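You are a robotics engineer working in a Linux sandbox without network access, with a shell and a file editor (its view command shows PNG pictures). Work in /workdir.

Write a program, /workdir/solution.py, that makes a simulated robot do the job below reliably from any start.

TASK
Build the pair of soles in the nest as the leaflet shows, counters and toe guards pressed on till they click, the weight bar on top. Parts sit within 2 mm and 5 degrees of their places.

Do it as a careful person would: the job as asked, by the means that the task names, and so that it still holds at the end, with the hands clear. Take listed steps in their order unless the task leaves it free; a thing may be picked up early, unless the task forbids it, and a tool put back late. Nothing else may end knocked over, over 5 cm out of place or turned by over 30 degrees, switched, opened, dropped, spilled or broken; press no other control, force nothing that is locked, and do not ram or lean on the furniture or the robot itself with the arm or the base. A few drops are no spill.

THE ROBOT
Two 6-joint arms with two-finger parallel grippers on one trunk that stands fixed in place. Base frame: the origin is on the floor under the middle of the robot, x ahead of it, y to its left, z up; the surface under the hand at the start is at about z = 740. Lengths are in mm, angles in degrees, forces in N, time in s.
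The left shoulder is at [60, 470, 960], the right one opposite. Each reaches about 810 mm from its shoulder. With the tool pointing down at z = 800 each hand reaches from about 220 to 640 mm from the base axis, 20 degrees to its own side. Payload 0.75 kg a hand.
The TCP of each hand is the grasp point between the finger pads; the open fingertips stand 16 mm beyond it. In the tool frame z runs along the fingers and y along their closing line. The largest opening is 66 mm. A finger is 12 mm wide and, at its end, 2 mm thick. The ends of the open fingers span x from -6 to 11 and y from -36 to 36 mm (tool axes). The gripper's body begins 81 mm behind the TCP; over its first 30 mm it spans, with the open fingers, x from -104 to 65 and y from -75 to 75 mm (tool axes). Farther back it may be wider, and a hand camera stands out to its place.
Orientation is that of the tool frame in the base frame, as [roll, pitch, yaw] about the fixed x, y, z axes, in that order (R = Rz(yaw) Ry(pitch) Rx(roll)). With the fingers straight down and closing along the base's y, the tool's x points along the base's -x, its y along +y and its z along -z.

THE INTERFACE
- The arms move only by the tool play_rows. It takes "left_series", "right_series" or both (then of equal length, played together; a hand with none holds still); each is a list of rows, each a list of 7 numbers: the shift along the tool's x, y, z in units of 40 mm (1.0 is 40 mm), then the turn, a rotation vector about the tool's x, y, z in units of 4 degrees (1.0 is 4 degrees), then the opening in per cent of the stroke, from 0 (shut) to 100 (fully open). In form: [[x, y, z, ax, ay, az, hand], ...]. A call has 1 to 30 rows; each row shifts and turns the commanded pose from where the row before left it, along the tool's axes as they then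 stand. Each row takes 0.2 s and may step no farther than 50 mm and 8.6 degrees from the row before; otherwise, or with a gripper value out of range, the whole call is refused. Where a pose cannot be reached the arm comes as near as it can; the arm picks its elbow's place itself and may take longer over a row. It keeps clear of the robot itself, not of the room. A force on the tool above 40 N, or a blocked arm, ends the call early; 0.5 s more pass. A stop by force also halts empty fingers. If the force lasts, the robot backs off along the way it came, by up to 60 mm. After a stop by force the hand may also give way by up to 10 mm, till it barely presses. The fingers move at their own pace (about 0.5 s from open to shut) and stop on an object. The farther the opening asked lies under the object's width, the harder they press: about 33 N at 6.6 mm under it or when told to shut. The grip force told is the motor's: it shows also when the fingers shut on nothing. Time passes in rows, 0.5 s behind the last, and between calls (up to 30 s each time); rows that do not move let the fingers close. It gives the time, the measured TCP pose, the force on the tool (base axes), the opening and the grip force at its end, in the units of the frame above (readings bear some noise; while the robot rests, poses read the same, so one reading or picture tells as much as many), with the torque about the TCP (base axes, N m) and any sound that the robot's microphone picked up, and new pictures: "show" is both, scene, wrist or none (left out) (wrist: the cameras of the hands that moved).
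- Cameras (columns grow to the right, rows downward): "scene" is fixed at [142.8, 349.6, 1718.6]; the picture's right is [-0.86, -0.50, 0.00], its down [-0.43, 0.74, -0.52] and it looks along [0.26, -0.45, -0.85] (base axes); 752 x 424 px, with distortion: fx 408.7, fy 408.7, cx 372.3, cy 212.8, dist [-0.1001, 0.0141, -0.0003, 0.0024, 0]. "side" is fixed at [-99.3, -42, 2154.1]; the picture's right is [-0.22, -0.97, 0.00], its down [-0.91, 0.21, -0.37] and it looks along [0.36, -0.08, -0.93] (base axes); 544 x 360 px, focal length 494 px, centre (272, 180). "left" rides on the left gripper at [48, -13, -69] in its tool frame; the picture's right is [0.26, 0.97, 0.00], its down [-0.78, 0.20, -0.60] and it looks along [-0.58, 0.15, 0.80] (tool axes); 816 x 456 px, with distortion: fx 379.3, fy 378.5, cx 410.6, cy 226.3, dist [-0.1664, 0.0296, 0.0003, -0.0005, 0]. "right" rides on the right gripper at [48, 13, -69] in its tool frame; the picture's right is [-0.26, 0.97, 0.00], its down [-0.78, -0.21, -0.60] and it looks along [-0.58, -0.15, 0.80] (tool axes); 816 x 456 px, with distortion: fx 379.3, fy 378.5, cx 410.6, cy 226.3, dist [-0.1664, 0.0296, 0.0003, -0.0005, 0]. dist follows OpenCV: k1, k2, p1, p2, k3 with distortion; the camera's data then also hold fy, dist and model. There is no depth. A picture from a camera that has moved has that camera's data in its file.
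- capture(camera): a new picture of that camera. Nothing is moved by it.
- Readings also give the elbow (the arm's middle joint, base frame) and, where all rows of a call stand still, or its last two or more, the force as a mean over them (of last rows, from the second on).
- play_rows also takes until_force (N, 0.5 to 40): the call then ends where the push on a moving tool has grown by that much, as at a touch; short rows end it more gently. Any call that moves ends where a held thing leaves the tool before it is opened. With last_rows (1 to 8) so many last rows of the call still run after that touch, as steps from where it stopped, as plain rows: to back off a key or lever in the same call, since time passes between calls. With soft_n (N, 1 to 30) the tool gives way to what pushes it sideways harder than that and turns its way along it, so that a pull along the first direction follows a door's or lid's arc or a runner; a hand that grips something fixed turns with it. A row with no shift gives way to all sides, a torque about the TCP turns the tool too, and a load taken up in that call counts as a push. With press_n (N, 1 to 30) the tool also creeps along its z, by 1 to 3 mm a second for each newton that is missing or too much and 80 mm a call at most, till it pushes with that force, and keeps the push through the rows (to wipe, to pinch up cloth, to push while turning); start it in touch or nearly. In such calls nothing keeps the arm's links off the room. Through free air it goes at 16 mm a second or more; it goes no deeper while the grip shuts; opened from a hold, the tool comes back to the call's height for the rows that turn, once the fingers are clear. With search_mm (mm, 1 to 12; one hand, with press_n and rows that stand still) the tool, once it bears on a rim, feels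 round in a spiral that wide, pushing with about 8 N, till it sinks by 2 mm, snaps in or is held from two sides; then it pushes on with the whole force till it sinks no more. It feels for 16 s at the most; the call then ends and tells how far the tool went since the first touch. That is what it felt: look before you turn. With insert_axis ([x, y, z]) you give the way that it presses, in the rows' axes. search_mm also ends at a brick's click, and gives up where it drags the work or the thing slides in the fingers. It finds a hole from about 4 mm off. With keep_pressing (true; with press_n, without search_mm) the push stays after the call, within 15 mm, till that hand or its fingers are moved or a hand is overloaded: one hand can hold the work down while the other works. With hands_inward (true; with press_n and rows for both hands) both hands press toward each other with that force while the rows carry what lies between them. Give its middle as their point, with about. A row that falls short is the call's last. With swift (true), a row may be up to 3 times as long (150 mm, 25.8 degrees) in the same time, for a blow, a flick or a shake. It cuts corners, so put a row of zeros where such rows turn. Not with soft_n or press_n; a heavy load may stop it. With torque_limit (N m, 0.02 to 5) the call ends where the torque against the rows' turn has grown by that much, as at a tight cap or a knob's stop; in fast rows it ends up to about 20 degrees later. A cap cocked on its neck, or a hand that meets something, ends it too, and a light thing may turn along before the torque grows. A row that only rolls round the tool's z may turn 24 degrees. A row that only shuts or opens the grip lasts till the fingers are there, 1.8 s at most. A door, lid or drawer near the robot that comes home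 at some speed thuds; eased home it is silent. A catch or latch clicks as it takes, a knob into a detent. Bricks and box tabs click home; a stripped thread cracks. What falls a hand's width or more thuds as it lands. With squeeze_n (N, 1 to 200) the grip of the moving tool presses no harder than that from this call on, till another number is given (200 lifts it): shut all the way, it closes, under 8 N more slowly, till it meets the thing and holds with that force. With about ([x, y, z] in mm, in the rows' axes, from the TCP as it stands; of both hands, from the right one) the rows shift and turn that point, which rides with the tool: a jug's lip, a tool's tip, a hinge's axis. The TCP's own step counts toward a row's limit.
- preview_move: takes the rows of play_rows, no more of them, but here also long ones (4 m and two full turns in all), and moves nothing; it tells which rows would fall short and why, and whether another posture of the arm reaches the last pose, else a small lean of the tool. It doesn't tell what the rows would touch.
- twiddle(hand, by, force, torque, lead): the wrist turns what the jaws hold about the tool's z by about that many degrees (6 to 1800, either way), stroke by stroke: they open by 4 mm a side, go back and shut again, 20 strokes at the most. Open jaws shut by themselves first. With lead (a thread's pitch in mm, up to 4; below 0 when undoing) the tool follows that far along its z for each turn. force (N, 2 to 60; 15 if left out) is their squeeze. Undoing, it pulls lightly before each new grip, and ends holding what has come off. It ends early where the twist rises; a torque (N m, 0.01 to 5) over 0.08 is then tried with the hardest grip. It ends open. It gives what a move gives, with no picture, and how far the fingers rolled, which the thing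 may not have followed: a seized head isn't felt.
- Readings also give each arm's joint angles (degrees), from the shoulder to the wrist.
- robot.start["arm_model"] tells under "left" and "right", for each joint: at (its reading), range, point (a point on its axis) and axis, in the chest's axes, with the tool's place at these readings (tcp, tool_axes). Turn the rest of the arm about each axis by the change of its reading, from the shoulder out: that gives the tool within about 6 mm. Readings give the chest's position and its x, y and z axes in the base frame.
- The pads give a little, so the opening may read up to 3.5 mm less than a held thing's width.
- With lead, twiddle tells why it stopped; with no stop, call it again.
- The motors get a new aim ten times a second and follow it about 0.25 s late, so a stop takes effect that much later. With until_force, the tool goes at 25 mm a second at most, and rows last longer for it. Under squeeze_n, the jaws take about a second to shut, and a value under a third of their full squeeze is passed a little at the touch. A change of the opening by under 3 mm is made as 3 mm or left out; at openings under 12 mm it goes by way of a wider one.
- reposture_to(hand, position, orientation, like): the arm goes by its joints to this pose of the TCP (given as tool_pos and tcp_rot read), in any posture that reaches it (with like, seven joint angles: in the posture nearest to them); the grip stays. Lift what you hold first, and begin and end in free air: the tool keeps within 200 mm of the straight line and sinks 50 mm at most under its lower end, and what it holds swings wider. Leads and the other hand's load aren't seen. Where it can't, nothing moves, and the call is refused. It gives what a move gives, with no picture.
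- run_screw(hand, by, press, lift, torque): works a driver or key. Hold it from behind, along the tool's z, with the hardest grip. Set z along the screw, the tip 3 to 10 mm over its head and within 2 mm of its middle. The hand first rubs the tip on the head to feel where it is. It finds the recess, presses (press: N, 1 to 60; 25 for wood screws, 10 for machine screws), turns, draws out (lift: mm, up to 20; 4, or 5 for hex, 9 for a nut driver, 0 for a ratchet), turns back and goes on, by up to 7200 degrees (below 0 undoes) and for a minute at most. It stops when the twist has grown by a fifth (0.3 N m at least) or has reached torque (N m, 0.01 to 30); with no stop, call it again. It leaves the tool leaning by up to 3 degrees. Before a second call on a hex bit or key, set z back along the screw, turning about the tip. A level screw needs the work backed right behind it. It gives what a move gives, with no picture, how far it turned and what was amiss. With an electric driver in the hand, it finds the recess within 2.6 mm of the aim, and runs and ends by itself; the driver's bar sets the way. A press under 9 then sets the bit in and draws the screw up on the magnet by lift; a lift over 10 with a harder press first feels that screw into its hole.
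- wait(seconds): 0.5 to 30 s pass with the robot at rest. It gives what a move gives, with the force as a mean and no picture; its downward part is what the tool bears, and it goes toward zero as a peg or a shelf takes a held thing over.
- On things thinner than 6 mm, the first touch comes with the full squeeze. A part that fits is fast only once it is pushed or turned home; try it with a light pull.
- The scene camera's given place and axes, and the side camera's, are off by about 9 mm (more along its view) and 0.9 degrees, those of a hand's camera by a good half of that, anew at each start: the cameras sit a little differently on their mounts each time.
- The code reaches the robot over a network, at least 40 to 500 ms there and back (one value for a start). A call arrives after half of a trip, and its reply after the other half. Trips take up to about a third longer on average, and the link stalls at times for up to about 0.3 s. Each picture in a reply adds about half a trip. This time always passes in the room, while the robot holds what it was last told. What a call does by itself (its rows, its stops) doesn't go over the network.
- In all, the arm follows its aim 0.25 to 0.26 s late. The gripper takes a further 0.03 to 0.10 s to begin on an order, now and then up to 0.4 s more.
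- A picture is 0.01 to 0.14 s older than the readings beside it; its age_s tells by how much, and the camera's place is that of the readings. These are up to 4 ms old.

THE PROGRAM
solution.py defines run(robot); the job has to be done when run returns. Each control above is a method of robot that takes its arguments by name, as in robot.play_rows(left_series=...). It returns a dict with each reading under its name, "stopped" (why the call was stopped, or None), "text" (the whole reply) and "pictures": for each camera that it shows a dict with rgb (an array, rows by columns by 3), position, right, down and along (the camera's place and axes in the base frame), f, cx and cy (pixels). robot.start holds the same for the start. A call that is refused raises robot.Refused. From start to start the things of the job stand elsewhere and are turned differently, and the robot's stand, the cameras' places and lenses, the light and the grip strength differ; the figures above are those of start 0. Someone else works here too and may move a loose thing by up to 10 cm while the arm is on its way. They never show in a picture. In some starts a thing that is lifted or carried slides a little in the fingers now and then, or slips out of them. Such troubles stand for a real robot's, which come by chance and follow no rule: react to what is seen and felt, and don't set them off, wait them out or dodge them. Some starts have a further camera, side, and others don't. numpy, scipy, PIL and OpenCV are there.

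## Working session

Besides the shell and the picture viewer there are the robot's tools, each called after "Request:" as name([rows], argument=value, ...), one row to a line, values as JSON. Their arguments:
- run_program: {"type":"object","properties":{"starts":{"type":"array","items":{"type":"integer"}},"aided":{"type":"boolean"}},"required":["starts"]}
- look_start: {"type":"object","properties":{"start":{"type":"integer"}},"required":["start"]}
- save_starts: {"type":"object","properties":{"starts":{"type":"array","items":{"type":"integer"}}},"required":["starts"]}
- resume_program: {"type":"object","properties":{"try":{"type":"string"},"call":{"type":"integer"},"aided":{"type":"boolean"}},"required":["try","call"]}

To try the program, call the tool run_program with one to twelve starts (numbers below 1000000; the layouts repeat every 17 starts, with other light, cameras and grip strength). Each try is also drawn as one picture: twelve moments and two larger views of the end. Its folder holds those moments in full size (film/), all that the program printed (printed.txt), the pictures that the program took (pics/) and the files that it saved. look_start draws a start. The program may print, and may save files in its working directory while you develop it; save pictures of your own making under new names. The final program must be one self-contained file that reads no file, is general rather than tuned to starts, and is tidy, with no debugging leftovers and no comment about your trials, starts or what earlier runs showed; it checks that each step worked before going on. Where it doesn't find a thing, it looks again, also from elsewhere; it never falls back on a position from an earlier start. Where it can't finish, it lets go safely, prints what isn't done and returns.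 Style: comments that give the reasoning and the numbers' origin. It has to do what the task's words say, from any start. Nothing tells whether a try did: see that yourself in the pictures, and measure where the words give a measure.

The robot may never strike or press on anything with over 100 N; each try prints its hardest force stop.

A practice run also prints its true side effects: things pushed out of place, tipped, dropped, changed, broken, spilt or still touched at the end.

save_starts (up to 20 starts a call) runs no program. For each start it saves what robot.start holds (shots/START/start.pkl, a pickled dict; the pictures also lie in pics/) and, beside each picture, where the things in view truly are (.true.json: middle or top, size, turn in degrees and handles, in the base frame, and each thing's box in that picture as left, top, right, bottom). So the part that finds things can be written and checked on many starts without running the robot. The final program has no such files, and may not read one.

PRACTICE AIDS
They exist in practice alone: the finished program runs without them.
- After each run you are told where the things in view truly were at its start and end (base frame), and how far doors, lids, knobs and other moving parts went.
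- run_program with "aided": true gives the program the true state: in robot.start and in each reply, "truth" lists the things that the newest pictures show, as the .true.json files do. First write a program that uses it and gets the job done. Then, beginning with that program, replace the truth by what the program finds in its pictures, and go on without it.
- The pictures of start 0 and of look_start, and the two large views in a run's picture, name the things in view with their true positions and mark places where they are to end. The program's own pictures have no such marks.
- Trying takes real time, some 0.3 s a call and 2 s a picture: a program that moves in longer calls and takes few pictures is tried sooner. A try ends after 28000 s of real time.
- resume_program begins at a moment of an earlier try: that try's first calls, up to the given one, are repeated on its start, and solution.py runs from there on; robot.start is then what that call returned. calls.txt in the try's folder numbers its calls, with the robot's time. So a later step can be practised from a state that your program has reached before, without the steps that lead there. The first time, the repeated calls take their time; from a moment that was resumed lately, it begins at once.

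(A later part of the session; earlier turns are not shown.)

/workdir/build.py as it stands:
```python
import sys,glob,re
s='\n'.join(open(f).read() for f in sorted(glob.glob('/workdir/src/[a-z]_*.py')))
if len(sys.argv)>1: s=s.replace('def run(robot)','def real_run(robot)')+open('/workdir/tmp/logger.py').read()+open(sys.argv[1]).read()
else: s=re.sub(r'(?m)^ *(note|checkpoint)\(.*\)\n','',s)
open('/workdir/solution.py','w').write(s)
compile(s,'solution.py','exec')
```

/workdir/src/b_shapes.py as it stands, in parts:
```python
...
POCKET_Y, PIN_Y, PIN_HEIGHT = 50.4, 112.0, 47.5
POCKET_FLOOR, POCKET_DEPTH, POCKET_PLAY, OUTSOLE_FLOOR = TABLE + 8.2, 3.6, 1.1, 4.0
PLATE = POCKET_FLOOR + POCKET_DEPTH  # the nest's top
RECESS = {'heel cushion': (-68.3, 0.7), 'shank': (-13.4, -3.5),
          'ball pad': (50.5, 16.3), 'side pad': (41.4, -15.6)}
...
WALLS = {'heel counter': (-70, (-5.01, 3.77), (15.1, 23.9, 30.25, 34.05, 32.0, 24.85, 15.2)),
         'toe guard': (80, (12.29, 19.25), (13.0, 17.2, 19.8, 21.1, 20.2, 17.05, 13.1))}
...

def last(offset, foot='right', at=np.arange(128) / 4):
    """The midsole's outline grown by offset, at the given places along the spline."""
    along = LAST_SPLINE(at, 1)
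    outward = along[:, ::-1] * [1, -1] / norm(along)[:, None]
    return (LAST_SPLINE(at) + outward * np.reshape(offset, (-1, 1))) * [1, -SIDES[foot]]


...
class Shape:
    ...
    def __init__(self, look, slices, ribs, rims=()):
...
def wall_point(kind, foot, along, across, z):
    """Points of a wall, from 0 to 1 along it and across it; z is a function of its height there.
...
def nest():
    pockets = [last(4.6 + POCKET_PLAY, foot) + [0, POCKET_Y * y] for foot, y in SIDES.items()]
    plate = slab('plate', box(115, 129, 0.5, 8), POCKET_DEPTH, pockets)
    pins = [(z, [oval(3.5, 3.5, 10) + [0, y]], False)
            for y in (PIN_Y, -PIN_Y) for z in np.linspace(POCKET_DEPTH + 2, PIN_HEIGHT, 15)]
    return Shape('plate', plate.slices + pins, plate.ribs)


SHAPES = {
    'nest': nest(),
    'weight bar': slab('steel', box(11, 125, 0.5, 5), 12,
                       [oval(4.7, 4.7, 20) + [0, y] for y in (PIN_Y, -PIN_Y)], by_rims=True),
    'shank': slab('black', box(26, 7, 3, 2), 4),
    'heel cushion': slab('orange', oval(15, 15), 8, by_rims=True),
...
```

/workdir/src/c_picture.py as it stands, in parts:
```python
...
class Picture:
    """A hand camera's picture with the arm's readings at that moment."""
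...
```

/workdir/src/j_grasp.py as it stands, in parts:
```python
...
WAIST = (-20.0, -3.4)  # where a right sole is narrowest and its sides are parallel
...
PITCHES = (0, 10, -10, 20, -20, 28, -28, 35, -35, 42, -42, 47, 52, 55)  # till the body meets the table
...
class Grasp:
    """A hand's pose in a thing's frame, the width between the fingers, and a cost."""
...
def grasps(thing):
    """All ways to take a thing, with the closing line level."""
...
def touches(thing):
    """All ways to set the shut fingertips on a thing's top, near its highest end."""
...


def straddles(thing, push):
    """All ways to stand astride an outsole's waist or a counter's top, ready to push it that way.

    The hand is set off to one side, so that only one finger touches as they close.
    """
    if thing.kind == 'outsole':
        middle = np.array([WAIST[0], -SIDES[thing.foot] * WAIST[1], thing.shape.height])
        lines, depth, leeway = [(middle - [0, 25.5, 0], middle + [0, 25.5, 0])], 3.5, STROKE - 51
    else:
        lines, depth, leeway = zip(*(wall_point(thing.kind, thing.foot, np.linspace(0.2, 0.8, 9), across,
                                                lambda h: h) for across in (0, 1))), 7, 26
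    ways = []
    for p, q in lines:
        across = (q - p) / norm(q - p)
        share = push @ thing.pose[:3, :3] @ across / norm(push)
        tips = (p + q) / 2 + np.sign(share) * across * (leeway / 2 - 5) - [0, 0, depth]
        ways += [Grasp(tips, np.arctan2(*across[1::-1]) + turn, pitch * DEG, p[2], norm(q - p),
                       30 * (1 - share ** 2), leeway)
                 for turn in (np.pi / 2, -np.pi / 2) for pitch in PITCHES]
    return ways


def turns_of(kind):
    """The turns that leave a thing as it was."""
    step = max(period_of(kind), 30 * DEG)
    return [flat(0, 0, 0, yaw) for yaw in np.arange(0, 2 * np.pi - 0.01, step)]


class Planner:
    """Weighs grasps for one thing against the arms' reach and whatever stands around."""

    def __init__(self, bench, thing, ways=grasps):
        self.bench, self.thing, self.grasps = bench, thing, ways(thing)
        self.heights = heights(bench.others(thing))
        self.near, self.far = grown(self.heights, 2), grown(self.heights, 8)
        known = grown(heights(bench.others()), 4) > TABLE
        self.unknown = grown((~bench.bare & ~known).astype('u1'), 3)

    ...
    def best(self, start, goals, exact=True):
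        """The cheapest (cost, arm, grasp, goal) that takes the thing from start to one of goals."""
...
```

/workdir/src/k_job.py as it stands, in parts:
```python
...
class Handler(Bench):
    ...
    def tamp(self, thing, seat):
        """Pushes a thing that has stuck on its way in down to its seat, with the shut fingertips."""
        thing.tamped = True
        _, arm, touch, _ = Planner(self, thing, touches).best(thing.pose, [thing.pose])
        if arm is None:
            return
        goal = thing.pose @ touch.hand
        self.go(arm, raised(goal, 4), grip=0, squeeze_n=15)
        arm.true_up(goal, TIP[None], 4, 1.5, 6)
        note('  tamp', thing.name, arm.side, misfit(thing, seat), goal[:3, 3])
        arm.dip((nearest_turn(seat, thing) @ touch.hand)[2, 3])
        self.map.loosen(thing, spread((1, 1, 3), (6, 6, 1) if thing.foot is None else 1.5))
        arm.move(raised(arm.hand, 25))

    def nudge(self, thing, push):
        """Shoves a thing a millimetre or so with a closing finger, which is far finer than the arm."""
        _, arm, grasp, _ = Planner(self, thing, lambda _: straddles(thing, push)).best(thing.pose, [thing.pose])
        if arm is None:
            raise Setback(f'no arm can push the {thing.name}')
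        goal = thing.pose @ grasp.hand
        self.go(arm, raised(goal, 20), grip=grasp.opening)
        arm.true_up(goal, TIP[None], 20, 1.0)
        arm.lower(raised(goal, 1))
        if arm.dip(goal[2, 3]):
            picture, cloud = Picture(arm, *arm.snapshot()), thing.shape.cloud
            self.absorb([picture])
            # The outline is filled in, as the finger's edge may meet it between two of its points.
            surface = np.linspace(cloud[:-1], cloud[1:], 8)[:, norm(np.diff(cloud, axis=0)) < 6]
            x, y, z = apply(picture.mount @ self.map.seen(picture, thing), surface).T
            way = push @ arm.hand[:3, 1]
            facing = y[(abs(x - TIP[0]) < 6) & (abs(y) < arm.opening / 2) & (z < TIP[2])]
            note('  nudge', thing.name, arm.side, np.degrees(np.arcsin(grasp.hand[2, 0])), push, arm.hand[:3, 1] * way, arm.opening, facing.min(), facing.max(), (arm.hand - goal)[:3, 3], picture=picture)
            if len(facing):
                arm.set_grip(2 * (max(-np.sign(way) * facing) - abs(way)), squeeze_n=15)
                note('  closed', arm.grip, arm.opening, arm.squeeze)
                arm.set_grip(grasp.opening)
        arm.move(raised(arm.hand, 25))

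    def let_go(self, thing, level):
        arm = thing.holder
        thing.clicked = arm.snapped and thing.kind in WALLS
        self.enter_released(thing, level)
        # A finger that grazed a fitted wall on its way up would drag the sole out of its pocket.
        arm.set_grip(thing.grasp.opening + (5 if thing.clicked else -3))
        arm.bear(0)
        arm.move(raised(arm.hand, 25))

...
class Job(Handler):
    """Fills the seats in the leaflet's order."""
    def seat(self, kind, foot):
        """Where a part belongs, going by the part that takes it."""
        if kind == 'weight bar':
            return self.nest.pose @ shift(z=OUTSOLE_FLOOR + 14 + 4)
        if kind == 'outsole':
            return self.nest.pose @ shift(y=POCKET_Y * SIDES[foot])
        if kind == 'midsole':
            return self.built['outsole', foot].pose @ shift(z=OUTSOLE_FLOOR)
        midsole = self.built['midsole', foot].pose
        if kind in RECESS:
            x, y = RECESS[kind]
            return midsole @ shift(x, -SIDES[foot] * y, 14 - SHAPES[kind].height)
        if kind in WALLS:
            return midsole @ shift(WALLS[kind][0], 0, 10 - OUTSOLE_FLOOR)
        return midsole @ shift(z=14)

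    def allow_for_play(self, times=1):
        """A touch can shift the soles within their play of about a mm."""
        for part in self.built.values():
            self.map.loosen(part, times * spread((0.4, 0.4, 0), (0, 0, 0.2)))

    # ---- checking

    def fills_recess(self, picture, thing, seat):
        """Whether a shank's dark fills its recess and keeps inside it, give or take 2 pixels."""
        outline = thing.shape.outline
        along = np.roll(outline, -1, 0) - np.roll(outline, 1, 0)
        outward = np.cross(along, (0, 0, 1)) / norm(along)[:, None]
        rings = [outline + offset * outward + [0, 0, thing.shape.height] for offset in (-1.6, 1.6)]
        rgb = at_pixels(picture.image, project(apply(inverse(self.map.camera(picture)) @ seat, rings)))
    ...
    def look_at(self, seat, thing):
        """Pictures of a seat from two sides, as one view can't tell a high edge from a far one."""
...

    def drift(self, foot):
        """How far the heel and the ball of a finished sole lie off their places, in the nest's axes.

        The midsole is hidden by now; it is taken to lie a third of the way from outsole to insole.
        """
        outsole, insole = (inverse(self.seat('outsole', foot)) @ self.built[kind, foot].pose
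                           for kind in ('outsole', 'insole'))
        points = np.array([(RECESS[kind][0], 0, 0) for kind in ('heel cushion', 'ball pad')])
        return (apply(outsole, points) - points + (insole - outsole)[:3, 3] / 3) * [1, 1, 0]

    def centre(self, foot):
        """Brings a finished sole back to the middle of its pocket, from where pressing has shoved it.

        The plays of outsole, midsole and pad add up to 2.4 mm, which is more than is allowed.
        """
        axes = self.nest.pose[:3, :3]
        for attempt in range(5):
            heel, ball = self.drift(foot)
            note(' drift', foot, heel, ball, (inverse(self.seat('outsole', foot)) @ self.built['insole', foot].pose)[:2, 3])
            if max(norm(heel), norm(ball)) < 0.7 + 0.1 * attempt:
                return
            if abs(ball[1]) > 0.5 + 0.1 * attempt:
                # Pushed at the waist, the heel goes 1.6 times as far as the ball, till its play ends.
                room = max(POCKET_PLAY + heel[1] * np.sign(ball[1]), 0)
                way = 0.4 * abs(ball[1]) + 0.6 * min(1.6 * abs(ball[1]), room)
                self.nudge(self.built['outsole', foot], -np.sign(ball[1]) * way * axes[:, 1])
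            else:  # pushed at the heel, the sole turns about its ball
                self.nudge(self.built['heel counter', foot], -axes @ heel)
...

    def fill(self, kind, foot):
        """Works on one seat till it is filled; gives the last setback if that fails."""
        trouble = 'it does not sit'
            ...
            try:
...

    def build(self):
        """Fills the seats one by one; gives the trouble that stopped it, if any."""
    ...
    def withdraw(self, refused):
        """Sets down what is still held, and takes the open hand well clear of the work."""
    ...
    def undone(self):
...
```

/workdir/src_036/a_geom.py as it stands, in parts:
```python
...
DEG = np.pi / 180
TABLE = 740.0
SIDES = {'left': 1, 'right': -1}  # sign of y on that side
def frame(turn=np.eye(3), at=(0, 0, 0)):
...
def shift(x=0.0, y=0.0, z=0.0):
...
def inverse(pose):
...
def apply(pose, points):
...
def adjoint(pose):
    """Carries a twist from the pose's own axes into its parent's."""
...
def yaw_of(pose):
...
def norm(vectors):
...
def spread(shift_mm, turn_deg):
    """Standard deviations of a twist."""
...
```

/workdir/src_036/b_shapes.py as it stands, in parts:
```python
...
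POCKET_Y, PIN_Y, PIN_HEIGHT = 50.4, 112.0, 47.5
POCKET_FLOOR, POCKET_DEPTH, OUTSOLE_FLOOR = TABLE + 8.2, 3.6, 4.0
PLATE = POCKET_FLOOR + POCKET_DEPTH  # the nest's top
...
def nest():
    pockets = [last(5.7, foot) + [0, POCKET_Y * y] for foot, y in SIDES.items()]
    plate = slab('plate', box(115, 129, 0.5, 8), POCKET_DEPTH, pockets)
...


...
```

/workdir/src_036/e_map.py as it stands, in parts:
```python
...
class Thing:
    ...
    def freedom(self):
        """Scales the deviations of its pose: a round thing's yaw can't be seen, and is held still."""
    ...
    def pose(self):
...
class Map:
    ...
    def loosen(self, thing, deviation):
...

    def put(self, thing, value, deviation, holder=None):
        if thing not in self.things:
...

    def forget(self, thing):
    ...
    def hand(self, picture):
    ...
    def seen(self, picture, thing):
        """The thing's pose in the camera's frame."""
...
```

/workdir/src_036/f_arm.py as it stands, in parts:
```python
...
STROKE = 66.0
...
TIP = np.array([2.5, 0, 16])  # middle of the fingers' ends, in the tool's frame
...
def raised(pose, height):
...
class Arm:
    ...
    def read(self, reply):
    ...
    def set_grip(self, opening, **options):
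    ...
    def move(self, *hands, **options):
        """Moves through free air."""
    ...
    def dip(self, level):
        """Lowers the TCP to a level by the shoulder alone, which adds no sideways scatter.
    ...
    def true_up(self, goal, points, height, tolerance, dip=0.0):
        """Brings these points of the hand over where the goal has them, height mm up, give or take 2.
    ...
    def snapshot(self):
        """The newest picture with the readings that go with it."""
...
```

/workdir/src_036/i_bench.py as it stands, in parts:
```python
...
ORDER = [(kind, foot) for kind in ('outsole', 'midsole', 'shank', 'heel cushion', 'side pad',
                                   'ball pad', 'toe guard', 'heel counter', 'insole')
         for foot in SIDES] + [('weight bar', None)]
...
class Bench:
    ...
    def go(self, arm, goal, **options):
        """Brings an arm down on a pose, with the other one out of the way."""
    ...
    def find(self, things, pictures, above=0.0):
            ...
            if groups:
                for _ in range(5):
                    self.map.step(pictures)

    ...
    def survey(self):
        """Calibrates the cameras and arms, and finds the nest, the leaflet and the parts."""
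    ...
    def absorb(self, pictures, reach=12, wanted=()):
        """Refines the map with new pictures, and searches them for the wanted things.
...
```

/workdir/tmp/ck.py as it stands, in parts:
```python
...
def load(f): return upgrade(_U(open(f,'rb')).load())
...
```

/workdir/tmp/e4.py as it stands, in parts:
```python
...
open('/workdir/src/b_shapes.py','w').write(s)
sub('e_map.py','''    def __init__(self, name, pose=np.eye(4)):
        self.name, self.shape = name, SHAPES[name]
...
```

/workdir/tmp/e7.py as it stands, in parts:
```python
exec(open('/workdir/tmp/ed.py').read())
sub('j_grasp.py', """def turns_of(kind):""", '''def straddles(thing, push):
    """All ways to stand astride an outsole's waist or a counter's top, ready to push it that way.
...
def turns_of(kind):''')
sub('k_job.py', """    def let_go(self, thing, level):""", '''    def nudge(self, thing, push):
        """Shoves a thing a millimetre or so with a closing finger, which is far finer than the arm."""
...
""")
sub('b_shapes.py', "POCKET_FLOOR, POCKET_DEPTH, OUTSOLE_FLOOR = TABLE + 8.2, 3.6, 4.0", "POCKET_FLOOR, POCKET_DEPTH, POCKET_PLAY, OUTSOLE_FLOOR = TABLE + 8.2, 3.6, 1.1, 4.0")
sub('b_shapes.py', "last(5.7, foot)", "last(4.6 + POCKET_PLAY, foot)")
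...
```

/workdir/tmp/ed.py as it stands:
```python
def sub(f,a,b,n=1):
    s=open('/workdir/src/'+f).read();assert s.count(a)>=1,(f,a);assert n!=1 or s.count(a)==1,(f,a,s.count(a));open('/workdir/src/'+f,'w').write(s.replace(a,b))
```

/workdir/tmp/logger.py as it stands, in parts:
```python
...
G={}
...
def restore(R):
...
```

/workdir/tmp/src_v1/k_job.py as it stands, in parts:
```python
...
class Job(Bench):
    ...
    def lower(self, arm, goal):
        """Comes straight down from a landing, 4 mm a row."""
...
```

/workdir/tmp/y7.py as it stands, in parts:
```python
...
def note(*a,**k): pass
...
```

```bash
cd /workdir; cat > tmp/e8.py <<'E'
exec(open('/workdir/tmp/ed.py').read())
import re
def between(f,a,b,new):
    s=open('/workdir/src/'+f).read();i=s.index(a);j=s.index(b,i);open('/workdir/src/'+f,'w').write(s[:i]+new+s[j:])
sub('e_map.py','''    def put(self, thing, value''','''    def loosen_together(self, things, deviation):
        """Allows for things having moved as one, by a twist in the axes of the first."""
        slopes = np.zeros((len(self.covariance), 6))
        for thing in things:
            slopes[self.slots[thing]] = (adjoint(inverse(thing.pose) @ things[0].pose)
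                                         * thing.freedom[:, None] * deviation)
        self.covariance += slopes @ slopes.T

    def put(self, thing, value''')
sub('b_shapes.py','''def last(offset,''','''def place_on_midsole(kind, foot):
    """Where a part of a sole belongs, in the midsole's frame."""
    if kind in RECESS:
        x, y = RECESS[kind]
        return shift(x, -SIDES[foot] * y, 14 - SHAPES[kind].height)
    if kind in WALLS:
        return shift(WALLS[kind][0], 0, 10 - OUTSOLE_FLOOR)
    return shift(z={'outsole': -OUTSOLE_FLOOR, 'midsole': 0, 'insole': 14}[kind])


def last(offset,''')
between('j_grasp.py','def straddles(','def turns_of(','''def unevenness(drift):
    """One number for how far parts lie off their places, which goes mostly by the worst."""
    return (norm(drift[..., :2]) ** 6).mean(-1) ** (1 / 6)


def straddles(thing, places, drift):
    """All ways to stand astride an outsole's waist or a wall's top, and push the sole to its place.

    The hand is set off to one side, so that only one finger touches as they close. The sole then
    moves as little as it can, where a turn counts as the way of a point 50 mm from its middle.
    """
    if thing.kind == 'outsole':
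        waist = np.array([WAIST[0], -SIDES[thing.foot] * WAIST[1], thing.shape.height])
        lines, lowest, leeway = [(waist - [0, 25.5, 0], waist + [0, 25.5, 0])], 6.5, STROKE - 51
    else:  # the insole's top is 12 mm over a wall's foot
        lines, lowest, leeway = zip(*(wall_point(thing.kind, thing.foot, np.linspace(0.2, 0.8, 9), across,
                                                 lambda h: h) for across in (0, 1))), 14.5, 26

    def slopes(point):
        return np.c_[np.eye(3, 2), np.cross((0, 0, 1), point - places[0]) / 50]

    ways = []
    for p, q in lines:
        across = (q - p) / norm(q - p)
        motion = [*map(slopes, places)] @ (np.linalg.pinv(slopes(apply(thing.pose, p)))
                                           @ thing.pose[:3, :3] @ across)
        left, push = min((unevenness(drift + push * motion), push) for push in np.linspace(-2, 2, 40))
        tips = (p + q) / 2 + np.sign(push) * across * (leeway / 2 - 5)
        for turn, pitch in itertools.product((np.pi / 2, -np.pi / 2), PITCHES):
            grasp = Grasp(np.r_[tips[:2], max(p[2] - 7, lowest)], np.arctan2(*across[1::-1]) + turn,
                          pitch * DEG, p[2], norm(q - p), 100 * left, leeway)
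            grasp.push = push * np.sign(across @ grasp.hand[:3, 1])  # along the hand's y
            ways += [grasp] * bool(left < unevenness(drift) - 0.08)
    return ways


''')
between('k_job.py','    def nudge(','    def let_go(','''    def nudge(self, thing, arm, grasp):
        """Shoves a thing a millimetre or so with a closing finger, which is far finer than the arm."""
        goal = thing.pose @ grasp.hand
        self.go(arm, raised(goal, 20), grip=grasp.opening)
        arm.true_up(goal, TIP[None], 20, 1.0)
        arm.lower(raised(goal, 1))
        if arm.dip(goal[2, 3]):
            picture, cloud = Picture(arm, *arm.snapshot()), thing.shape.cloud
            self.absorb([picture])
            # The outline is filled in, as the finger's edge may meet it between two of its points.
            surface = np.linspace(cloud[:-1], cloud[1:], 8)[:, norm(np.diff(cloud, axis=0)) < 6]
            x, y, z = apply(picture.mount @ self.map.seen(picture, thing), surface).T
            facing = y[(abs(x - TIP[0]) < 6) & (abs(y) < arm.opening / 2) & (z < TIP[2])]
            note('  nudge', thing.name, arm.side, np.degrees(np.arcsin(grasp.hand[2, 0])), grasp.hand[:3, 3], arm.hand[:3, 1] * grasp.push, arm.opening, facing.min(), facing.max(), (arm.hand - goal)[:3, 3], picture=picture)
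            if len(facing):
                arm.set_grip(2 * (max(-np.sign(grasp.push) * facing) - abs(grasp.push)), squeeze_n=15)
                note('  closed', arm.grip, arm.opening, arm.squeeze)
                arm.set_grip(grasp.opening)
        arm.move(raised(arm.hand, 25))

''')
between('k_job.py',"        midsole = self.built['midsole', foot].pose\n",'    # ---- checking','''        return self.built['midsole', foot].pose @ place_on_midsole(kind, foot)

    def sole(self, foot):
        """The parts built in on one side, the outsole first."""
        return [part for (_, side), part in self.built.items() if side == foot]

    def allow_for_play(self):
        """A touch can shift each sole in its pocket, and less so its parts in one another."""
        for foot in SIDES:
            self.map.loosen_together(self.sole(foot), spread((0.4, 0.4, 0), (0, 0, 0.2)))
            for part in self.sole(foot):
                self.map.loosen(part, spread((0.15, 0.15, 0), (0, 0, 0.1)))

''')
between('k_job.py','    def drift(','    def fill(','''    def drift(self, foot):
        """The places of a sole's parts, going by the nest alone, and how far each lies off its own."""
        true, parts = self.seat('outsole', foot), self.sole(foot)
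        places = np.array([(true @ place_on_midsole(part.kind, foot))[:3, 3] for part in parts])
        return places, np.array([part.pose[:3, 3] for part in parts]) - places

    def centre(self, foot):
        """Brings a finished sole back to the middle of its pocket, from where pressing has shoved it.

        The plays of outsole, midsole and pad add up to 2.4 mm, which is more than is allowed.
        """
        for attempt in range(6):
            places, drift = self.drift(foot)
            note(' drift', foot, unevenness(drift), *drift[:, :2].round(1))
            if norm(drift[:, :2]).max() < 1.2 + 0.05 * attempt:
                return
            _, arm, grasp, _, thing = min(
                ((*Planner(self, part, straddles(part, places, drift)).best(part.pose, [part.pose]), part)
                 for part in self.sole(foot) if part.kind in ('outsole', *WALLS)), key=lambda plan: plan[0])
            if arm is None:
                return
            note(' plan', _, grasp.cost / 100)
            self.nudge(thing, arm, grasp)
            self.map.loosen_together(self.sole(foot), spread((1, 1, 0), (0, 0, 0.7)))
            self.absorb(self.look_at(self.seat('insole', foot), self.built['insole', foot]))

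''')
sub('j_grasp.py','''    def __init__(self, bench, thing, ways=grasps):
        self.bench, self.thing, self.grasps = bench, thing, ways(thing)''','''    def __init__(self, bench, thing, ways=None):
        self.bench, self.thing, self.grasps = bench, thing, grasps(thing) if ways is None else ways''')
sub('k_job.py','Planner(self, thing, touches)','Planner(self, thing, touches(thing))')
sub('b_shapes.py','POCKET_FLOOR, POCKET_DEPTH, POCKET_PLAY, OUTSOLE_FLOOR = TABLE + 8.2, 3.6, 1.1, 4.0','POCKET_FLOOR, POCKET_DEPTH, OUTSOLE_FLOOR = TABLE + 8.2, 3.6, 4.0')
sub('b_shapes.py','last(4.6 + POCKET_PLAY, foot)','last(5.7, foot)')
E
python tmp/e8.py; cat tmp/dev.py; grep -n "RESULT\|^ *[0-9]* *[0-9]* [a-z]" runs/036_start48/out.txt | tail -22; ls runs/036_start48/ck runs/036_start44/ck | tr '\n' ' '
```

```text
import sys,pickle,time,json,glob,types
for _f in sorted(glob.glob('/workdir/src/[a-'+globals().get('UPTO','z')+']_*.py')): exec(compile(open(_f).read(),_f,'exec'))
sys.path.insert(0,'/workdir/tmp');from tr import truth
from scipy.spatial.transform import Rotation as Rot
np.set_printoptions(precision=2,suppress=True,linewidth=200)
_,FX,_=pickle.load(open('/workdir/tmp/fing2.pkl','rb'))
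def mont(ims,cols,fn='/workdir/tmp/a.png',sc=1):
    ims=[cv2.resize(np.clip(i,0,255).astype('u1'),None,fx=sc,fy=sc,interpolation=cv2.INTER_AREA if sc<1 else cv2.INTER_CUBIC) for i in ims]
    while len(ims)%cols: ims.append(ims[0]*0)
    cv2.imwrite(fn,np.vstack([np.hstack(ims[i:i+cols]) for i in range(0,len(ims),cols)])[...,::-1])
def overlay(W,pic,sc=1,text='',crop=None):
    im=cv2.resize((np.sqrt(np.clip(pic.image,0,255)/255)*255).astype('u1'),None,fx=sc,fy=sc,interpolation=cv2.INTER_CUBIC);cam=W.camera(pic);scene=[(t,cam@W.seen(pic,t)) for t in W.things];lab=pic.draw(cam,scene)
    big=cv2.resize(lab//2,None,fx=sc,fy=sc,interpolation=cv2.INTER_NEAREST)
    for k,t in enumerate(W.things):
        e=pic.edges(cam,scene,lab,k,3);seen=W.seen(pic,t)
        for u,m in zip(project(apply(seen,e.points)),e.misses(seen)): cv2.circle(im,tuple(np.rint((u+.5)*sc-.5).astype(int)),1,(0,255,0) if abs(m)<1 else (255,0,0),-1)
        if len(e.points)<.5*e.expected or not e.expected:
            cs,_=cv2.findContours((big==k+1).astype('u1'),cv2.RETR_LIST,cv2.CHAIN_APPROX_NONE);cv2.drawContours(im,cs,-1,(255,0,255),1)
    if crop: im=im[crop[0]*sc:crop[1]*sc,crop[2]*sc:crop[3]*sc].copy()
    cv2.putText(im,text,(5,20),0,.6,(255,255,0),2)
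    return im
NS=types.SimpleNamespace
284: 305   735 side pad right [ 450.13 -524.07  740.01] cost 0.0 right 0.0
303: 323   771 RESULT side pad right True
304: 323   771 ball pad left [524.16 -52.04 739.89] cost 6.83 right -28.0
323: 341   810 RESULT ball pad left True
324: 341   810 ball pad right [ 587.4  -560.75  739.92] cost 0.47 right -10.0
341: 358   845 RESULT ball pad right True
342: 358   845 toe guard left [ 513.07 -218.88  740.09] cost 0.42 right 0.0
369: 384   889 RESULT toe guard left True
370: 384   889 toe guard right [ 507.83 -452.65  740.27] cost 0.75 right 0.0
399: 412   939 RESULT toe guard right True
400: 412   939 heel counter left [478.58  67.04 740.15] cost inf None None
409: 425   977 heel counter left [240.66  -0.17 740.  ] cost 3.21 right -10.0
443: 460  1040 RESULT heel counter left True
444: 460  1040 heel counter right [ 682.82 -551.49  739.86] cost 13.44 right 10.0
472: 489  1109 RESULT heel counter right True
473: 489  1109 insole left [292.41 208.97 749.62] cost inf None None
481: 501  1134 insole left [278.6   -0.31 740.  ] cost 0.0 right 0.0
507: 524  1182 RESULT insole left True
508: 524  1182 insole right [ 287.69 -624.33  748.19] cost 1.92 right 10.0
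547: 557  1242 RESULT insole right True
548: 557  1242 weight bar None [ 459.82 -165.93  739.59] cost 1.99 right -10.0
586: 590  1300 RESULT weight bar None True
runs/036_start44/ck: 0034_127.4.pkl 0058_205.6.pkl 0060_213.3.pkl 0085_257.9.pkl 0087_265.4.pkl 0100_295.8.pkl 0143_368.3.pkl 0145_376.0.pkl 0160_404.0.pkl 0162_411.8.pkl 0180_453.8.pkl 0201_496.0.pkl 0203_503.6.pkl 0215_529.5.pkl 0217_536.9.pkl 0234_572.3.pkl 0236_580.1.pkl 0250_607.8.pkl 0252_615.5.pkl 0266_644.8.pkl 0269_659.2.pkl 0284_689.4.pkl 0286_696.7.pkl 0297_725.0.pkl 0312_758.5.pkl 0314_765.6.pkl 0328_793.8.pkl 0330_801.5.pkl 0360_855.1.pkl 0362_862.6.pkl 0389_904.9.pkl 0391_913.2.pkl 0405_950.2.pkl 0437_1006.6.pkl 0439_1014.2.pkl 0464_1062.7.pkl 0466_1070.1.pkl 0477_1096.7.pkl 0506_1150.0.pkl 0508_1157.8.pkl 0534_1203.6.pkl 0536_1211.3.pkl 0554_1249.0.pkl  runs/036_start48/ck: 0033_117.9.pkl 0047_176.2.pkl 0065_208.6.pkl 0067_216.3.pkl 0088_251.8.pkl 0090_259.2.pkl 0106_291.8.pkl 0131_336.1.pkl 0133_343.6.pkl 0154_379.2.pkl 0167_412.6.pkl 0170_421.5.pkl 0186_459.0.pkl 0206_498.3.pkl 0208_505.5.pkl 0227_537.6.pkl 0229_544.7.pkl 0239_579.6.pkl 0257_617.6.pkl 0259_624.7.pkl 0274_652.5.pkl 0276_659.4.pkl 0287_693.7.pkl 0303_727.9.pkl 0305_734.9.pkl 0321_764.3.pkl 0323_771.4.pkl 0339_801.7.pkl 0341_810.2.pkl 0356_838.2.pkl 0358_845.3.pkl 0382_881.9.pkl 0384_889.0.pkl 0410_931.9.pkl 0412_939.2.pkl 0425_976.9.pkl 0458_1032.9.pkl 0460_1040.2.pkl 0487_1101.2.pkl 0489_1108.8.pkl 0501_1133.5.pkl 0522_1173.7.pkl 0524_1181.5.pkl 0555_1234.0.pkl 0557_1241.5.pkl 0588_1292.5.pkl 
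```

```bash
cd /workdir; cat > tmp/x6.py <<'E'
def main(robot):
    job=G['job']=restore(robot);rng=np.random.default_rng(1)
    _drift=Job.drift
    def drift(self,foot):
        r=_drift(self,foot)
        T=next((rep['truth'] for _,_,rep in robot.log[::-1] if rep.get('truth')),[])
        print('      TRUTH',json.dumps([(x['name'],x['centre'][:2],x['yaw']) for x in T]))
        print('      EST',json.dumps([(t.name,foot,list(t.pose[:2,3].round(2)),round(yaw_of(t.pose)/DEG,2)) for t in [self.nest]+self.sole(foot)]))
        return r
    Job.drift=drift
    bar=ORDER.pop();print(job.build());ORDER.append(bar)
    for k in range(4):
        foot=('right','left')[k%2];a=rng.uniform(0,6.3)
        note('UPSET',foot)
        places,d=job.drift(foot);d=d+2*np.array([np.cos(a),np.sin(a),0])
        _,arm,grasp,_,thing=min(((*Planner(job,p,straddles(p,places,d)).best(p.pose,[p.pose]),p) for p in job.sole(foot) if p.kind in ('outsole',*WALLS)),key=lambda x:x[0])
        job.nudge(thing,arm,grasp)
        job.map.loosen_together(job.sole(foot),spread((1,1,0),(0,0,.7)))
        job.absorb(job.look_at(job.seat('insole',foot),job.built['insole',foot]))
        job.centre(foot)
    print(job.build());job.withdraw(robot.Refused)
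E
cat > tmp/y6.py <<'E'
exec(open('/workdir/tmp/ck.py').read())
def note(*a,**k): pass
for run in sorted(glob.glob('runs/036_start*')):
    job=load(sorted(glob.glob(run+'/ck/*'))[-1])
    if len(job.built)<18: continue
    job.map.forget(job.parts[-1])
    for foot in SIDES:
        places,d=job.drift(foot);t0=time.time()
        plans=[(*Planner(job,p,straddles(p,places,d)).best(p.pose,[p.pose]),p) for p in job.sole(foot) if p.kind in ('outsole',*WALLS)]
        print(run[-2:],foot[0],'%.2f'%unevenness(d),norm(d[:,:2]).round(1),*['%s %.0f %.2f %.1f'%(p.kind[0],c,g.cost/100,g.push) if arm else '-' for c,arm,g,_,p in plans],'%.1fs'%(time.time()-t0),sep=' | ')
E
python tmp/y6.py && python build.py tmp/x6.py
```

```text
35 | l | 1.16 | [0.9 0.7 1.3 1.2 1.4 1.4 0.8 0.4 0.4] | o 100 0.97 0.7 | t 85 0.85 -0.7 | h 86 0.83 -1.2 | 0.4s
35 | r | 1.96 | [0.6 1.3 2.2 2.2 1.1 1.9 0.2 1.7 2.5] | o 131 1.28 -1.7 | t 178 1.78 0.9 | h 142 1.42 -2.0 | 0.3s
37 | l | 0.93 | [0.3 0.7 0.9 0.  1.1 0.6 0.3 0.6 1.2] | - | t 74 0.74 -0.5 | h 80 0.78 -0.8 | 0.4s
37 | r | 1.53 | [0.9 0.9 1.7 2.  1.6 1.4 1.3 0.8 1. ] | - | t 115 1.15 1.2 | h 107 1.07 -1.6 | 0.4s
38 | l | 1.67 | [1.5 1.  0.9 1.8 1.5 2.2 0.7 1.1 1.5] | o 132 1.29 -1.3 | t 137 1.37 1.0 | h 132 1.27 1.8 | 0.3s
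38 | r | 1.73 | [0.5 1.2 0.5 1.  2.2 2.2 1.  0.3 1.2] | o 123 1.20 -1.3 | t 116 1.16 -1.2 | h 162 1.57 -1.3 | 0.3s
39 | l | 0.97 | [0.8 0.6 1.  1.1 1.  0.7 0.7 0.6 1.2] | o 86 0.86 0.4 | t 71 0.71 0.8 | h 73 0.72 0.9 | 0.4s
39 | r | 1.32 | [0.2 0.5 0.9 1.1 1.4 1.8 1.2 0.7 1.2] | - | t 107 1.07 -0.7 | - | 0.2s
41 | l | 0.93 | [0.6 1.  0.2 0.5 1.  1.  0.8 0.5 1.2] | - | t 78 0.76 -0.5 | h 72 0.72 -0.5 | 0.4s
41 | r | 1.65 | [0.9 1.1 1.9 2.2 0.2 0.1 0.3 1.5 1.1] | o 75 0.75 -1.2 | - | h 86 0.86 -1.8 | 0.3s
43 | l | 1.64 | [0.9 0.7 1.5 2.2 1.5 1.3 1.  0.5 1.7] | - | t 149 1.49 -1.0 | h 145 1.44 -0.7 | 0.3s
43 | r | 1.01 | [0.4 0.4 1.2 1.2 0.2 0.1 1.2 0.9 0.4] | - | - | h 72 0.72 -1.2 | 0.2s
44 | l | 1.99 | [1.5 2.5 0.9 1.3 2.5 1.  1.5 1.3 1.9] | o 194 1.91 0.6 | t 89 0.89 1.9 | h 159 1.51 1.6 | 0.4s
44 | r | 1.98 | [1.3 1.7 2.4 2.1 1.7 1.9 1.1 1.7 2.2] | o 78 0.75 -1.9 | t 168 1.68 -1.2 | h 144 1.42 1.7 | 0.3s
46 | l | 1.73 | [0.4 1.3 2.2 2.  1.9 1.4 1.  0.7 1.1] | o 114 1.11 1.2 | t 160 1.53 -1.2 | h 142 1.42 1.5 | 0.3s
46 | r | 1.02 | [1.1 0.2 1.2 1.2 1.  0.6 1.1 0.6 0.9] | - | - | h 93 0.93 -0.5 | 0.2s
48 | l | 1.96 | [1.5 1.  0.4 1.  1.8 2.7 1.8 0.3 1.7] | o 154 1.51 -1.2 | t 158 1.58 -1.1 | - | 0.3s
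48 | r | 2.43 | [1.5 2.1 2.2 2.8 2.9 2.8 1.1 1.2 0.7] | - | t 97 0.97 1.9 | h 193 1.86 1.9 | 0.4s
```

Request:
resume_program(try="036_start48", call=489, aided=true)

```text
start 48: the program ran to its end; ended at 1606 s after 235 calls; force stops 0; side effects: none; picture: runs/037_start48/film.png
truly, at the start (base frame, mm): left outsole middle [284.0, 22.0, 745.0], turned -91.0 degrees; left midsole middle [291.0, 122.0, 747.0], turned -94.0 degrees; heel cushion middle [561.0, 235.0, 744.0], turned 139.0 degrees; ball pad middle [528.0, -50.0, 744.0], turned 54.0 degrees; side pad middle [261.0, 324.0, 744.0], turned 68.0 degrees; shank middle [436.0, 186.0, 742.0], turned 149.0 degrees; left insole middle [293.0, 213.0, 752.0], turned -90.0 degrees; right outsole middle [310.0, -406.0, 745.0], turned -84.0 degrees; right midsole middle [309.0, -521.0, 747.0], turned -85.0 degrees; heel cushion middle [510.0, -306.0, 744.0], turned 90.0 degrees; ball pad middle [594.0, -559.0, 744.0], turned 28.0 degrees; side pad middle [456.0, -523.0, 744.0], turned 28.0 degrees; shank middle [350.0, -302.0, 754.0], turned 50.0 degrees; right insole middle [293.0, -623.0, 752.0], turned -90.0 degrees; weight bar middle [464.0, -164.0, 746.0], turned -90.0 degrees; left heel counter middle [482.0, 69.0, 757.0], turned 22.0 degrees
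truly, at the end (base frame, mm): left outsole middle [321.0, -154.0, 753.0], turned -90.0 degrees; left midsole middle [320.0, -154.0, 759.0], turned -90.0 degrees; heel cushion middle [251.0, -155.0, 762.0], turned 137.0 degrees; ball pad middle [371.0, -171.0, 762.0], turned 90.0 degrees; side pad middle [361.0, -139.0, 762.0], turned 67.0 degrees; left insole middle [320.0, -155.0, 768.0], turned -90.0 degrees; right outsole middle [320.0, -256.0, 753.0], turned -90.0 degrees; right midsole middle [320.0, -256.0, 759.0], turned -90.0 degrees; heel cushion middle [252.0, -255.0, 762.0], turned 89.0 degrees; side pad middle [362.0, -271.0, 762.0], turned 18.0 degrees; shank middle [306.0, -259.0, 764.0], turned -90.0 degrees; right insole middle [320.0, -256.0, 768.0], turned -90.0 degrees; weight bar middle [321.0, -205.0, 776.0], turned -90.0 degrees; left heel counter middle [251.0, -154.0, 775.0], turned -89.0 degrees; left toe guard middle [402.0, -154.0, 769.0], turned -90.0 degrees; right heel counter middle [250.0, -256.0, 775.0], turned -90.0 degrees
```

```bash
cd /workdir; grep -v "servo\|dip\|TRUTH\|EST \| view\| held" runs/037_start48/out.txt | cut -c1-260; grep -m2 "TRUTH\|EST " runs/037_start48/out.txt
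```

```text
restoring ['/workdir/runs/036_start48/ck/0489_1108.8.pkl'] /workdir/runs/037_start48
 489  1109 insole left [292.41 208.97 749.62] cost inf None None
 489  1109  carry left insole [292.41 208.97 749.62] left [280.   0. 740.] 0.0
 495  1124  grip 41.2 40.3 13.4 [ 1.28 -1.56  0.67] 1.1
 500  1132 insole left [279.25   0.96 740.  ] cost 0.0 right 0.0
 506  1150  grip 41.2 40.3 13.1 [-0.65 -0.64 -0.72] 1.1
 513  1162   down [1.07 3.92] 2.1 [0.98 0.06 3.36 0.11 0.33 0.13]
 517  1167   laid [0.69 1.08]
 517  1167   let go [0.69 1.08] [ 0.27 -0.27  0.18  0.19  0.53  0.21]
 521  1177   after (198, 210) [ 0.53 -0.34] [-0.1  -0.28 -1.27 -1.38 -0.13  0.14] [ 316.   -156.62  764.55]
 521  1177 RESULT insole left True
 521  1177  drift left 1.45 [0.9 0.1] [ 0.4 -0.2] [0.4 0.5] [-0.7  1. ] [ 0.1 -1.1] [-0.2 -2. ] [ 1.  -0.6] [0.3 1.4] [ 0.1 -0.6]
 521  1177  plan 0 1.3
 526  1187   nudge left toe guard right 0.0 [  3.27 -18.69  30.5 ] [-0.36  0.56  0.  ] 31.1 -10.03 -6.11 [0.08 0.28 0.54]
 527  1188   closed 18.72 17.9 0.1
 531  1198  drift left 1.23 [0.6 0.9] [0.1 0.4] [0.2 1. ] [-0.9  1.2] [-0.2 -0.4] [-0.3 -1.2] [0.7 0.3] [0.3 1.5] [ 0.1 -0.1]
 531  1198  plan 0 0.93
 535  1206   nudge left heel counter right 0.0 [  8.94 -35.72  34.33] [ 0.06 -1.08  0.  ] 29.2 6.82 10.47 [ 0.67 -0.43 -0.27]
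 536  1208   closed 18.78 19.1 0.1
 540  1217  drift left 1.14 [0.1 0.1] [-0.3 -0.3] [-0.4  0.2] [-1.4 -0.2] [-0.8 -0.6] [-0.6 -1.3] [0.3 0.5] [-0.3  0. ] [-0.4 -0.7]
 540  1217  plan 0 0.9
 545  1226   nudge left toe guard right 0.0 [17.08 22.46 30.5 ] [ 0.47  0.32 -0.  ] 31.1 5.94 9.91 [ 0.44 -0.84  0.15]
 546  1227   closed 18.7 18.4 1.0
 550  1237  drift left 1.16 [1.1 0.1] [ 0.6 -0.3] [0.6 0.1] [-0.5 -0.4] [ 0.1 -0.4] [ 0.4 -1.2] [1.3 0.9] [ 0.6 -0.2] [ 0.5 -0.6]
 550  1237  plan 0 0.96
 555  1246   nudge left toe guard right 0.0 [10.6  -3.56 30.5 ] [-0.56  0.05  0.  ] 31.1 -10.65 -6.51 [-0.89 -0.11 -1.2 ]
 556  1248   closed 20.17 19.1 0.1
 560  1258  drift left 1.01 [0.2 0.3] [-0.3 -0.1] [-0.3  0.3] [-1.3 -0.1] [-0.8 -0.3] [-0.5 -1. ] [0.4 1. ] [-0.2  0. ] [-0.3 -0.4]
 560  1258 insole right [ 287.72 -624.37  748.19] cost 1.93 right 10.0
 567  1274  grip 41.2 40.3 13.2 [ 0.21 -0.11  0.32] 0.9
 578  1293   down [0.73 4.2 ] 0.7 [ 0.48  0.16  3.47  0.25  0.41 -0.2 ]
 586  1305   laid [0.46 2.02]
 586  1305   let go [0.46 2.02] [-0.24 -0.32  0.04  0.95  1.08  0.04]
 590  1315   after (191, 218) [0.54 0.58] [-0.49 -0.03 -0.6   0.1   0.71  0.07] [ 316.81 -256.45  765.26]
 590  1315 RESULT insole right True
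 590  1315  drift right 2.12 [ 1.2 -0.2] [1.8 0.1] [ 1.9 -0.4] [2.4 0.2] [2.4 0.9] [2.3 0.8] [1.6 0.2] [ 0.9 -0.7] [0.8 0.1]
 590  1315  plan 0 0.8
 597  1330   nudge right toe guard right 0.0 [ 8.   13.88 30.5 ] [-1.55 -0.67  0.01] 31.1 -10.11 -5.71 [-0.6  -0.92  0.02]
 598  1332   closed 16.83 17.2 0.1
 602  1341  drift right 0.86 [-0.4 -0.7] [ 0.2 -0.3] [ 0.2 -0.7] [0.8 0.1] [0.7 0.3] [0.8 0.2] [-0.1 -0.4] [-0.7 -0.7] [-1.  -0.5]
None
 602  1341 UPSET right
 606  1350   nudge right toe guard right 0.0 [26.06 10.03 30.5 ] [ 1.99  0.19 -0.01] 31.1 5.84 9.94 [-0.5   0.13 -1.03]
 607  1352   closed 15.88 16.6 1.0
 611  1362  drift right 2.2 [ 1.4 -0.6] [ 2.  -0.1] [ 2.  -0.6] [2.6 0.1] [2.5 0.5] [2.5 0.5] [ 1.6 -0.1] [ 1.  -0.6] [ 0.9 -0.3]
 611  1362  plan 0 0.83
 616  1373   nudge right toe guard right 0.0 [10.13  8.54 30.5 ] [-1.69 -0.16  0.  ] 29.2 -9.31 -5.11 [0.14 0.83 0.38]
 617  1375   closed 15.24 15.4 0.1
 621  1385  drift right 0.87 [-0.3 -1. ] [ 0.3 -0.2] [ 0.3 -0.6] [0.9 0.2] [0.8 0.4] [0.9 0.3] [-0.2 -0.3] [-0.7 -0.6] [-0.5 -0.4]
 621  1385 UPSET left
 626  1396   nudge left toe guard right 0.0 [ 9.98 -9.29 30.5 ] [-1.84  0.79  0.01] 31.1 -10.36 -5.9 [-0.68 -0.3  -0.06]
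 627  1397   closed 16.72 17.0 0.7
 631  1407  drift left 1.24 [0.1 0.4] [-0.6 -0. ] [-0.6  0.4] [-1.6 -0.2] [-1.1 -0.1] [-0.7 -0.8] [-0.3  1.4] [-0.7  0. ] [-0.8 -0.3]
 631  1407  plan 0 0.9
 636  1417   nudge left toe guard right 0.0 [ 24.67 -15.63  30.5 ] [ 0.71 -0.3  -0.  ] 28.3 6.2 10.85 [-0.6  -1.16 -1.03]
 637  1419   closed 20.16 20.2 0.1
 641  1429  drift left 0.98 [0.4 0.2] [-0.2 -0.2] [-0.2  0.2] [-1.2 -0.4] [-0.7 -0.4] [-0.3 -1.1] [0.1 1. ] [-0.1 -0.1] [-0.4 -0.5]
 641  1429  plan 0 0.88
 646  1437   nudge left heel counter right 0.0 [ -0.18 -19.89  37.24] [ 0.07  0.66 -0.  ] 29.2 -9.02 -5.12 [-0.43 -0.65 -0.15]
 647  1438   closed 16.71 19.1 0.0
 651  1448  drift left 1.0 [0.2 0.7] [-0.2  0.3] [-0.2  0.7] [-1.2  0.4] [-0.6 -0.1] [-0.4 -0.8] [0.2 1.2] [-0.1  0.6] [-0.3 -0. ]
 651  1448  plan 0 0.87
 657  1458   nudge left toe guard right 0.0 [ 19.35 -25.23  30.5 ] [ 0.34 -0.31 -0.  ] 29.2 5.16 9.5 [-0.27  1.34  0.3 ]
 658  1460   closed 18.08 19.1 0.0
 662  1470  drift left 0.9 [0.3 0.6] [0.  0.2] [0.  0.7] [-1.1  0.4] [-0.4 -0.2] [-0.3 -1. ] [0.4 1. ] [0.1 0.6] [-0.1 -0.2]
 662  1470 UPSET right
 667  1482   nudge right toe guard right 0.0 [ 4.25 17.95 30.5 ] [-1.47 -1.36 -0.  ] 31.1 -8.98 -4.82 [-0.14  0.91  0.19]
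 668  1484   closed 13.96 14.7 3.4
 672  1494  drift right 1.02 [-0.6 -1.1] [ 0.3 -0.6] [ 0.3 -1. ] [0.9 0.1] [ 0.8 -0.3] [ 0.9 -0.4] [-0.4 -0.9] [-0.5 -0.9] [-0.4 -0.9]
 672  1494  plan 0 0.91
 678  1507   nudge right outsole right -10.0 [-20.85  -0.9   23.73] [ 0.    0.36 -0.  ] 65.5 -23.28 28.4 [ 0.4  -0.33 -0.56]
 679  1509   closed 56.08 56.8 0.1
 683  1519  drift right 0.95 [-0.5 -0.9] [ 0.3 -0.5] [ 0.3 -0.8] [1.  0.4] [ 0.8 -0.2] [ 1.  -0.4] [-0.3 -0.9] [-0.5 -0.7] [-0.3 -0.8]
 683  1519 UPSET left
 689  1530   nudge left toe guard right 0.0 [ 9.98 -9.29 30.5 ] [-1.74  0.76  0.  ] 30.6 -9.49 -5.16 [ 0.12  0.02 -0.86]
 690  1531   closed 15.19 15.6 0.1
 694  1541  drift left 1.22 [-0.2  0.5] [-0.5  0.1] [-0.5  0.6] [-1.6  0.4] [-1.  -0.3] [-0.8 -1.1] [-0.3  0.7] [-0.5  0.6] [-0.8 -0.2]
 694  1541  plan 0 0.82
 699  1550   nudge left toe guard right 0.0 [26.27  0.32 30.5 ] [ 0.76  0.14 -0.  ] 30.6 -9.41 -5.36 [-0.81 -0.33  0.26]
 700  1552   closed 17.28 16.8 0.3
 704  1562  drift left 0.89 [0.7 0.5] [0.4 0.1] [0.4 0.5] [-0.7  0.2] [-0.1 -0.2] [ 0.2 -0.9] [0.7 0.9] [0.5 0.4] [ 0.1 -0.1]
 704  1562  drift left 0.89 [0.7 0.5] [0.4 0.1] [0.4 0.5] [-0.7  0.2] [-0.1 -0.2] [ 0.2 -0.9] [0.7 0.9] [0.5 0.4] [ 0.1 -0.1]
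 704  1562  drift right 0.91 [-0.4 -0.6] [ 0.4 -0.3] [ 0.4 -0.6] [1.  0.6] [0.9 0.1] [ 1.1 -0.1] [-0.2 -0.7] [-0.3 -0.6] [-0.4 -0.4]
 704  1562 weight bar None [ 460.32 -166.06  739.47] cost 0.49 right -10.0
 711  1576  grip 21.6 22.0 30.6 [-0.33 -0.51 -0.08] 0.1
 711  1576   slide [-6.43 -7.66  2.  ] 491.38 481.7
 712  1580   lifted [ 451.06 -174.03  825.89] [ 0.1  -1.59  0.26 -0.04 -0.45  0.53] [ 0.16 -1.53  0.85  0.06 -0.89  0.63] [5.0, 3.3, -4.9]
 719  1592   down [1.23 1.28] -3.2 [ 0.7  -0.31 -0.48 -0.76  0.58 -0.22]
 719  1592   let go [1.23 1.28] [ 0.7  -0.31 -0.48 -0.76  0.58 -0.22]
 723  1602   after (237, 249) [ 0.51 -0.11] [ 0.34 -0.27 -0.48  0.06  1.28  0.04] [ 315.98 -206.33  769.53]
 723  1602 RESULT weight bar None True
None
cpu 30.405484851000004 sim 1606.0
      TRUTH [["left outsole", [321.0, -155.0], -91.0], ["left midsole", [321.0, -155.0], -91.0], ["heel cushion", [252.0, -154.0], 136.0], ["ball pad", [371.0, -173.0], 89.0], ["side pad", [362.0, -140.0], 66.0], ["left insole", [320.0, -155.0], -91.0], ["right outsole", [321.0, -255.0], -90.0], ["right midsole", [322.0, -255.0], -90.0], ["heel cushion", [254.0, -254.0], 89.0], ["ball pad", [373.0, -238.0], 90.0], ["side pad", [364.0, -270.0], 18.0], ["shank", [309.0, -258.0], -90.0], ["right insole", [293.0, -623.0], -90.0], ["weight bar", [464.0, -164.0], -90.0], ["left heel counter", [252.0, -154.0], -90.0], ["left toe guard", [402.0, -155.0], -91.0]]
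      EST [["nest", "left", [315.75, -206.53], -0.04], ["left outsole", "left", [316.71, -156.0], -0.87], ["left midsole", "left", [316.13, -156.3], -1.22], ["shank", "left", [302.79, -152.12], -1.02], ["heel cushion", "left", [246.76, -155.78], -1.88], ["side pad", "left", [357.3, -141.65], -1.61], ["ball pad", "left", [366.09, -174.45], 178.46], ["left toe guard", "left", [396.81, -156.78], -0.68], ["left heel counter", "left", [246.05, -154.64], 0.16], ["left insole", "left", [315.92, -156.69], -1.1]]
```

```bash
cd /workdir; cat > tmp/e9.py <<'E'
exec(open('/workdir/tmp/ed.py').read())
sub('k_job.py','< 1.2 + 0.05 * attempt','< 1.4')
sub('k_job.py','''        for attempt in range(6):
            places, drift''','''        for _ in range(5):
            places, drift''')
sub('k_job.py',"            note(' plan', _, grasp.cost / 100)\n","            note(' plan', grasp.cost / 100)\n")
sub('j_grasp.py','unevenness(drift) - 0.08','unevenness(drift) - 0.12')
E
python tmp/e9.py
cat > tmp/x3.py <<'E'
def main(robot):
    job=G['job']=restore(robot)
    if job is None:
        job=G['job']=Job(robot);job.survey()
        for t in job.parts: note(t.name,t.pose[:3,3] if t in job.map.things else 'MISSING')
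    try: trouble=job.build()
    except (Setback,robot.Refused) as e: trouble=str(e)
    job.withdraw(robot.Refused);note('END',trouble,job.undone())
    w=[round(norm(job.drift(f)[1][:,:2]).max(),1) for f in SIDES if job.sole(f)]
    for f in SIDES:
        if job.sole(f): note('FINAL',f,*job.drift(f)[1][:,:2].round(1))
    print('END',trouble,job.undone(),'sim %.0f'%robot.t,*w,file=sys.__stdout__)
E
python build.py tmp/x3.py; ls runs/036_start36/ck | tail -22 | tr '\n' ' '; grep -n "heel counter" runs/036_start36/out.txt | head -12
```

```text
0284_711.0.pkl 0286_718.8.pkl 0300_747.9.pkl 0302_755.4.pkl 0311_780.0.pkl 0345_837.5.pkl 0347_845.3.pkl 0370_892.5.pkl 0372_900.9.pkl 0376_918.9.pkl 0377_922.4.pkl 0378_925.4.pkl 0379_928.2.pkl 0380_931.0.pkl 0381_933.8.pkl 0382_936.7.pkl 0383_939.5.pkl 0384_942.3.pkl 0385_945.2.pkl 0386_948.1.pkl 0387_950.9.pkl 0388_953.7.pkl 15:  33   123 left heel counter [729.14 164.17 740.1 ]
16:  33   123 right heel counter [ 540.73 -335.07  740.06]
368: 372   901 heel counter left [730.34 164.44 740.1 ] cost inf None None
369: 372   901  carry left heel counter [730.34 164.44 740.1 ] left [260.  80. 740.] 135.0
371: 374   912   hunt left heel counter 0 False 0
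372: 376   919   hunt left heel counter 2 [774.42 194.16 740.02] 0
374: 376   919 heel counter left [774.42 194.16 740.02] cost inf None None
375: 376   919   hunt left heel counter 0 False 0
376: 377   922   hunt left heel counter 1 [774.92 193.86 740.  ] 0
377: 377   922 SETBACK no arm can take the left heel counter
378: 377   922 heel counter left [774.92 193.86 740.  ] cost inf None None
379: 377   922   hunt left heel counter 0 False 0
```

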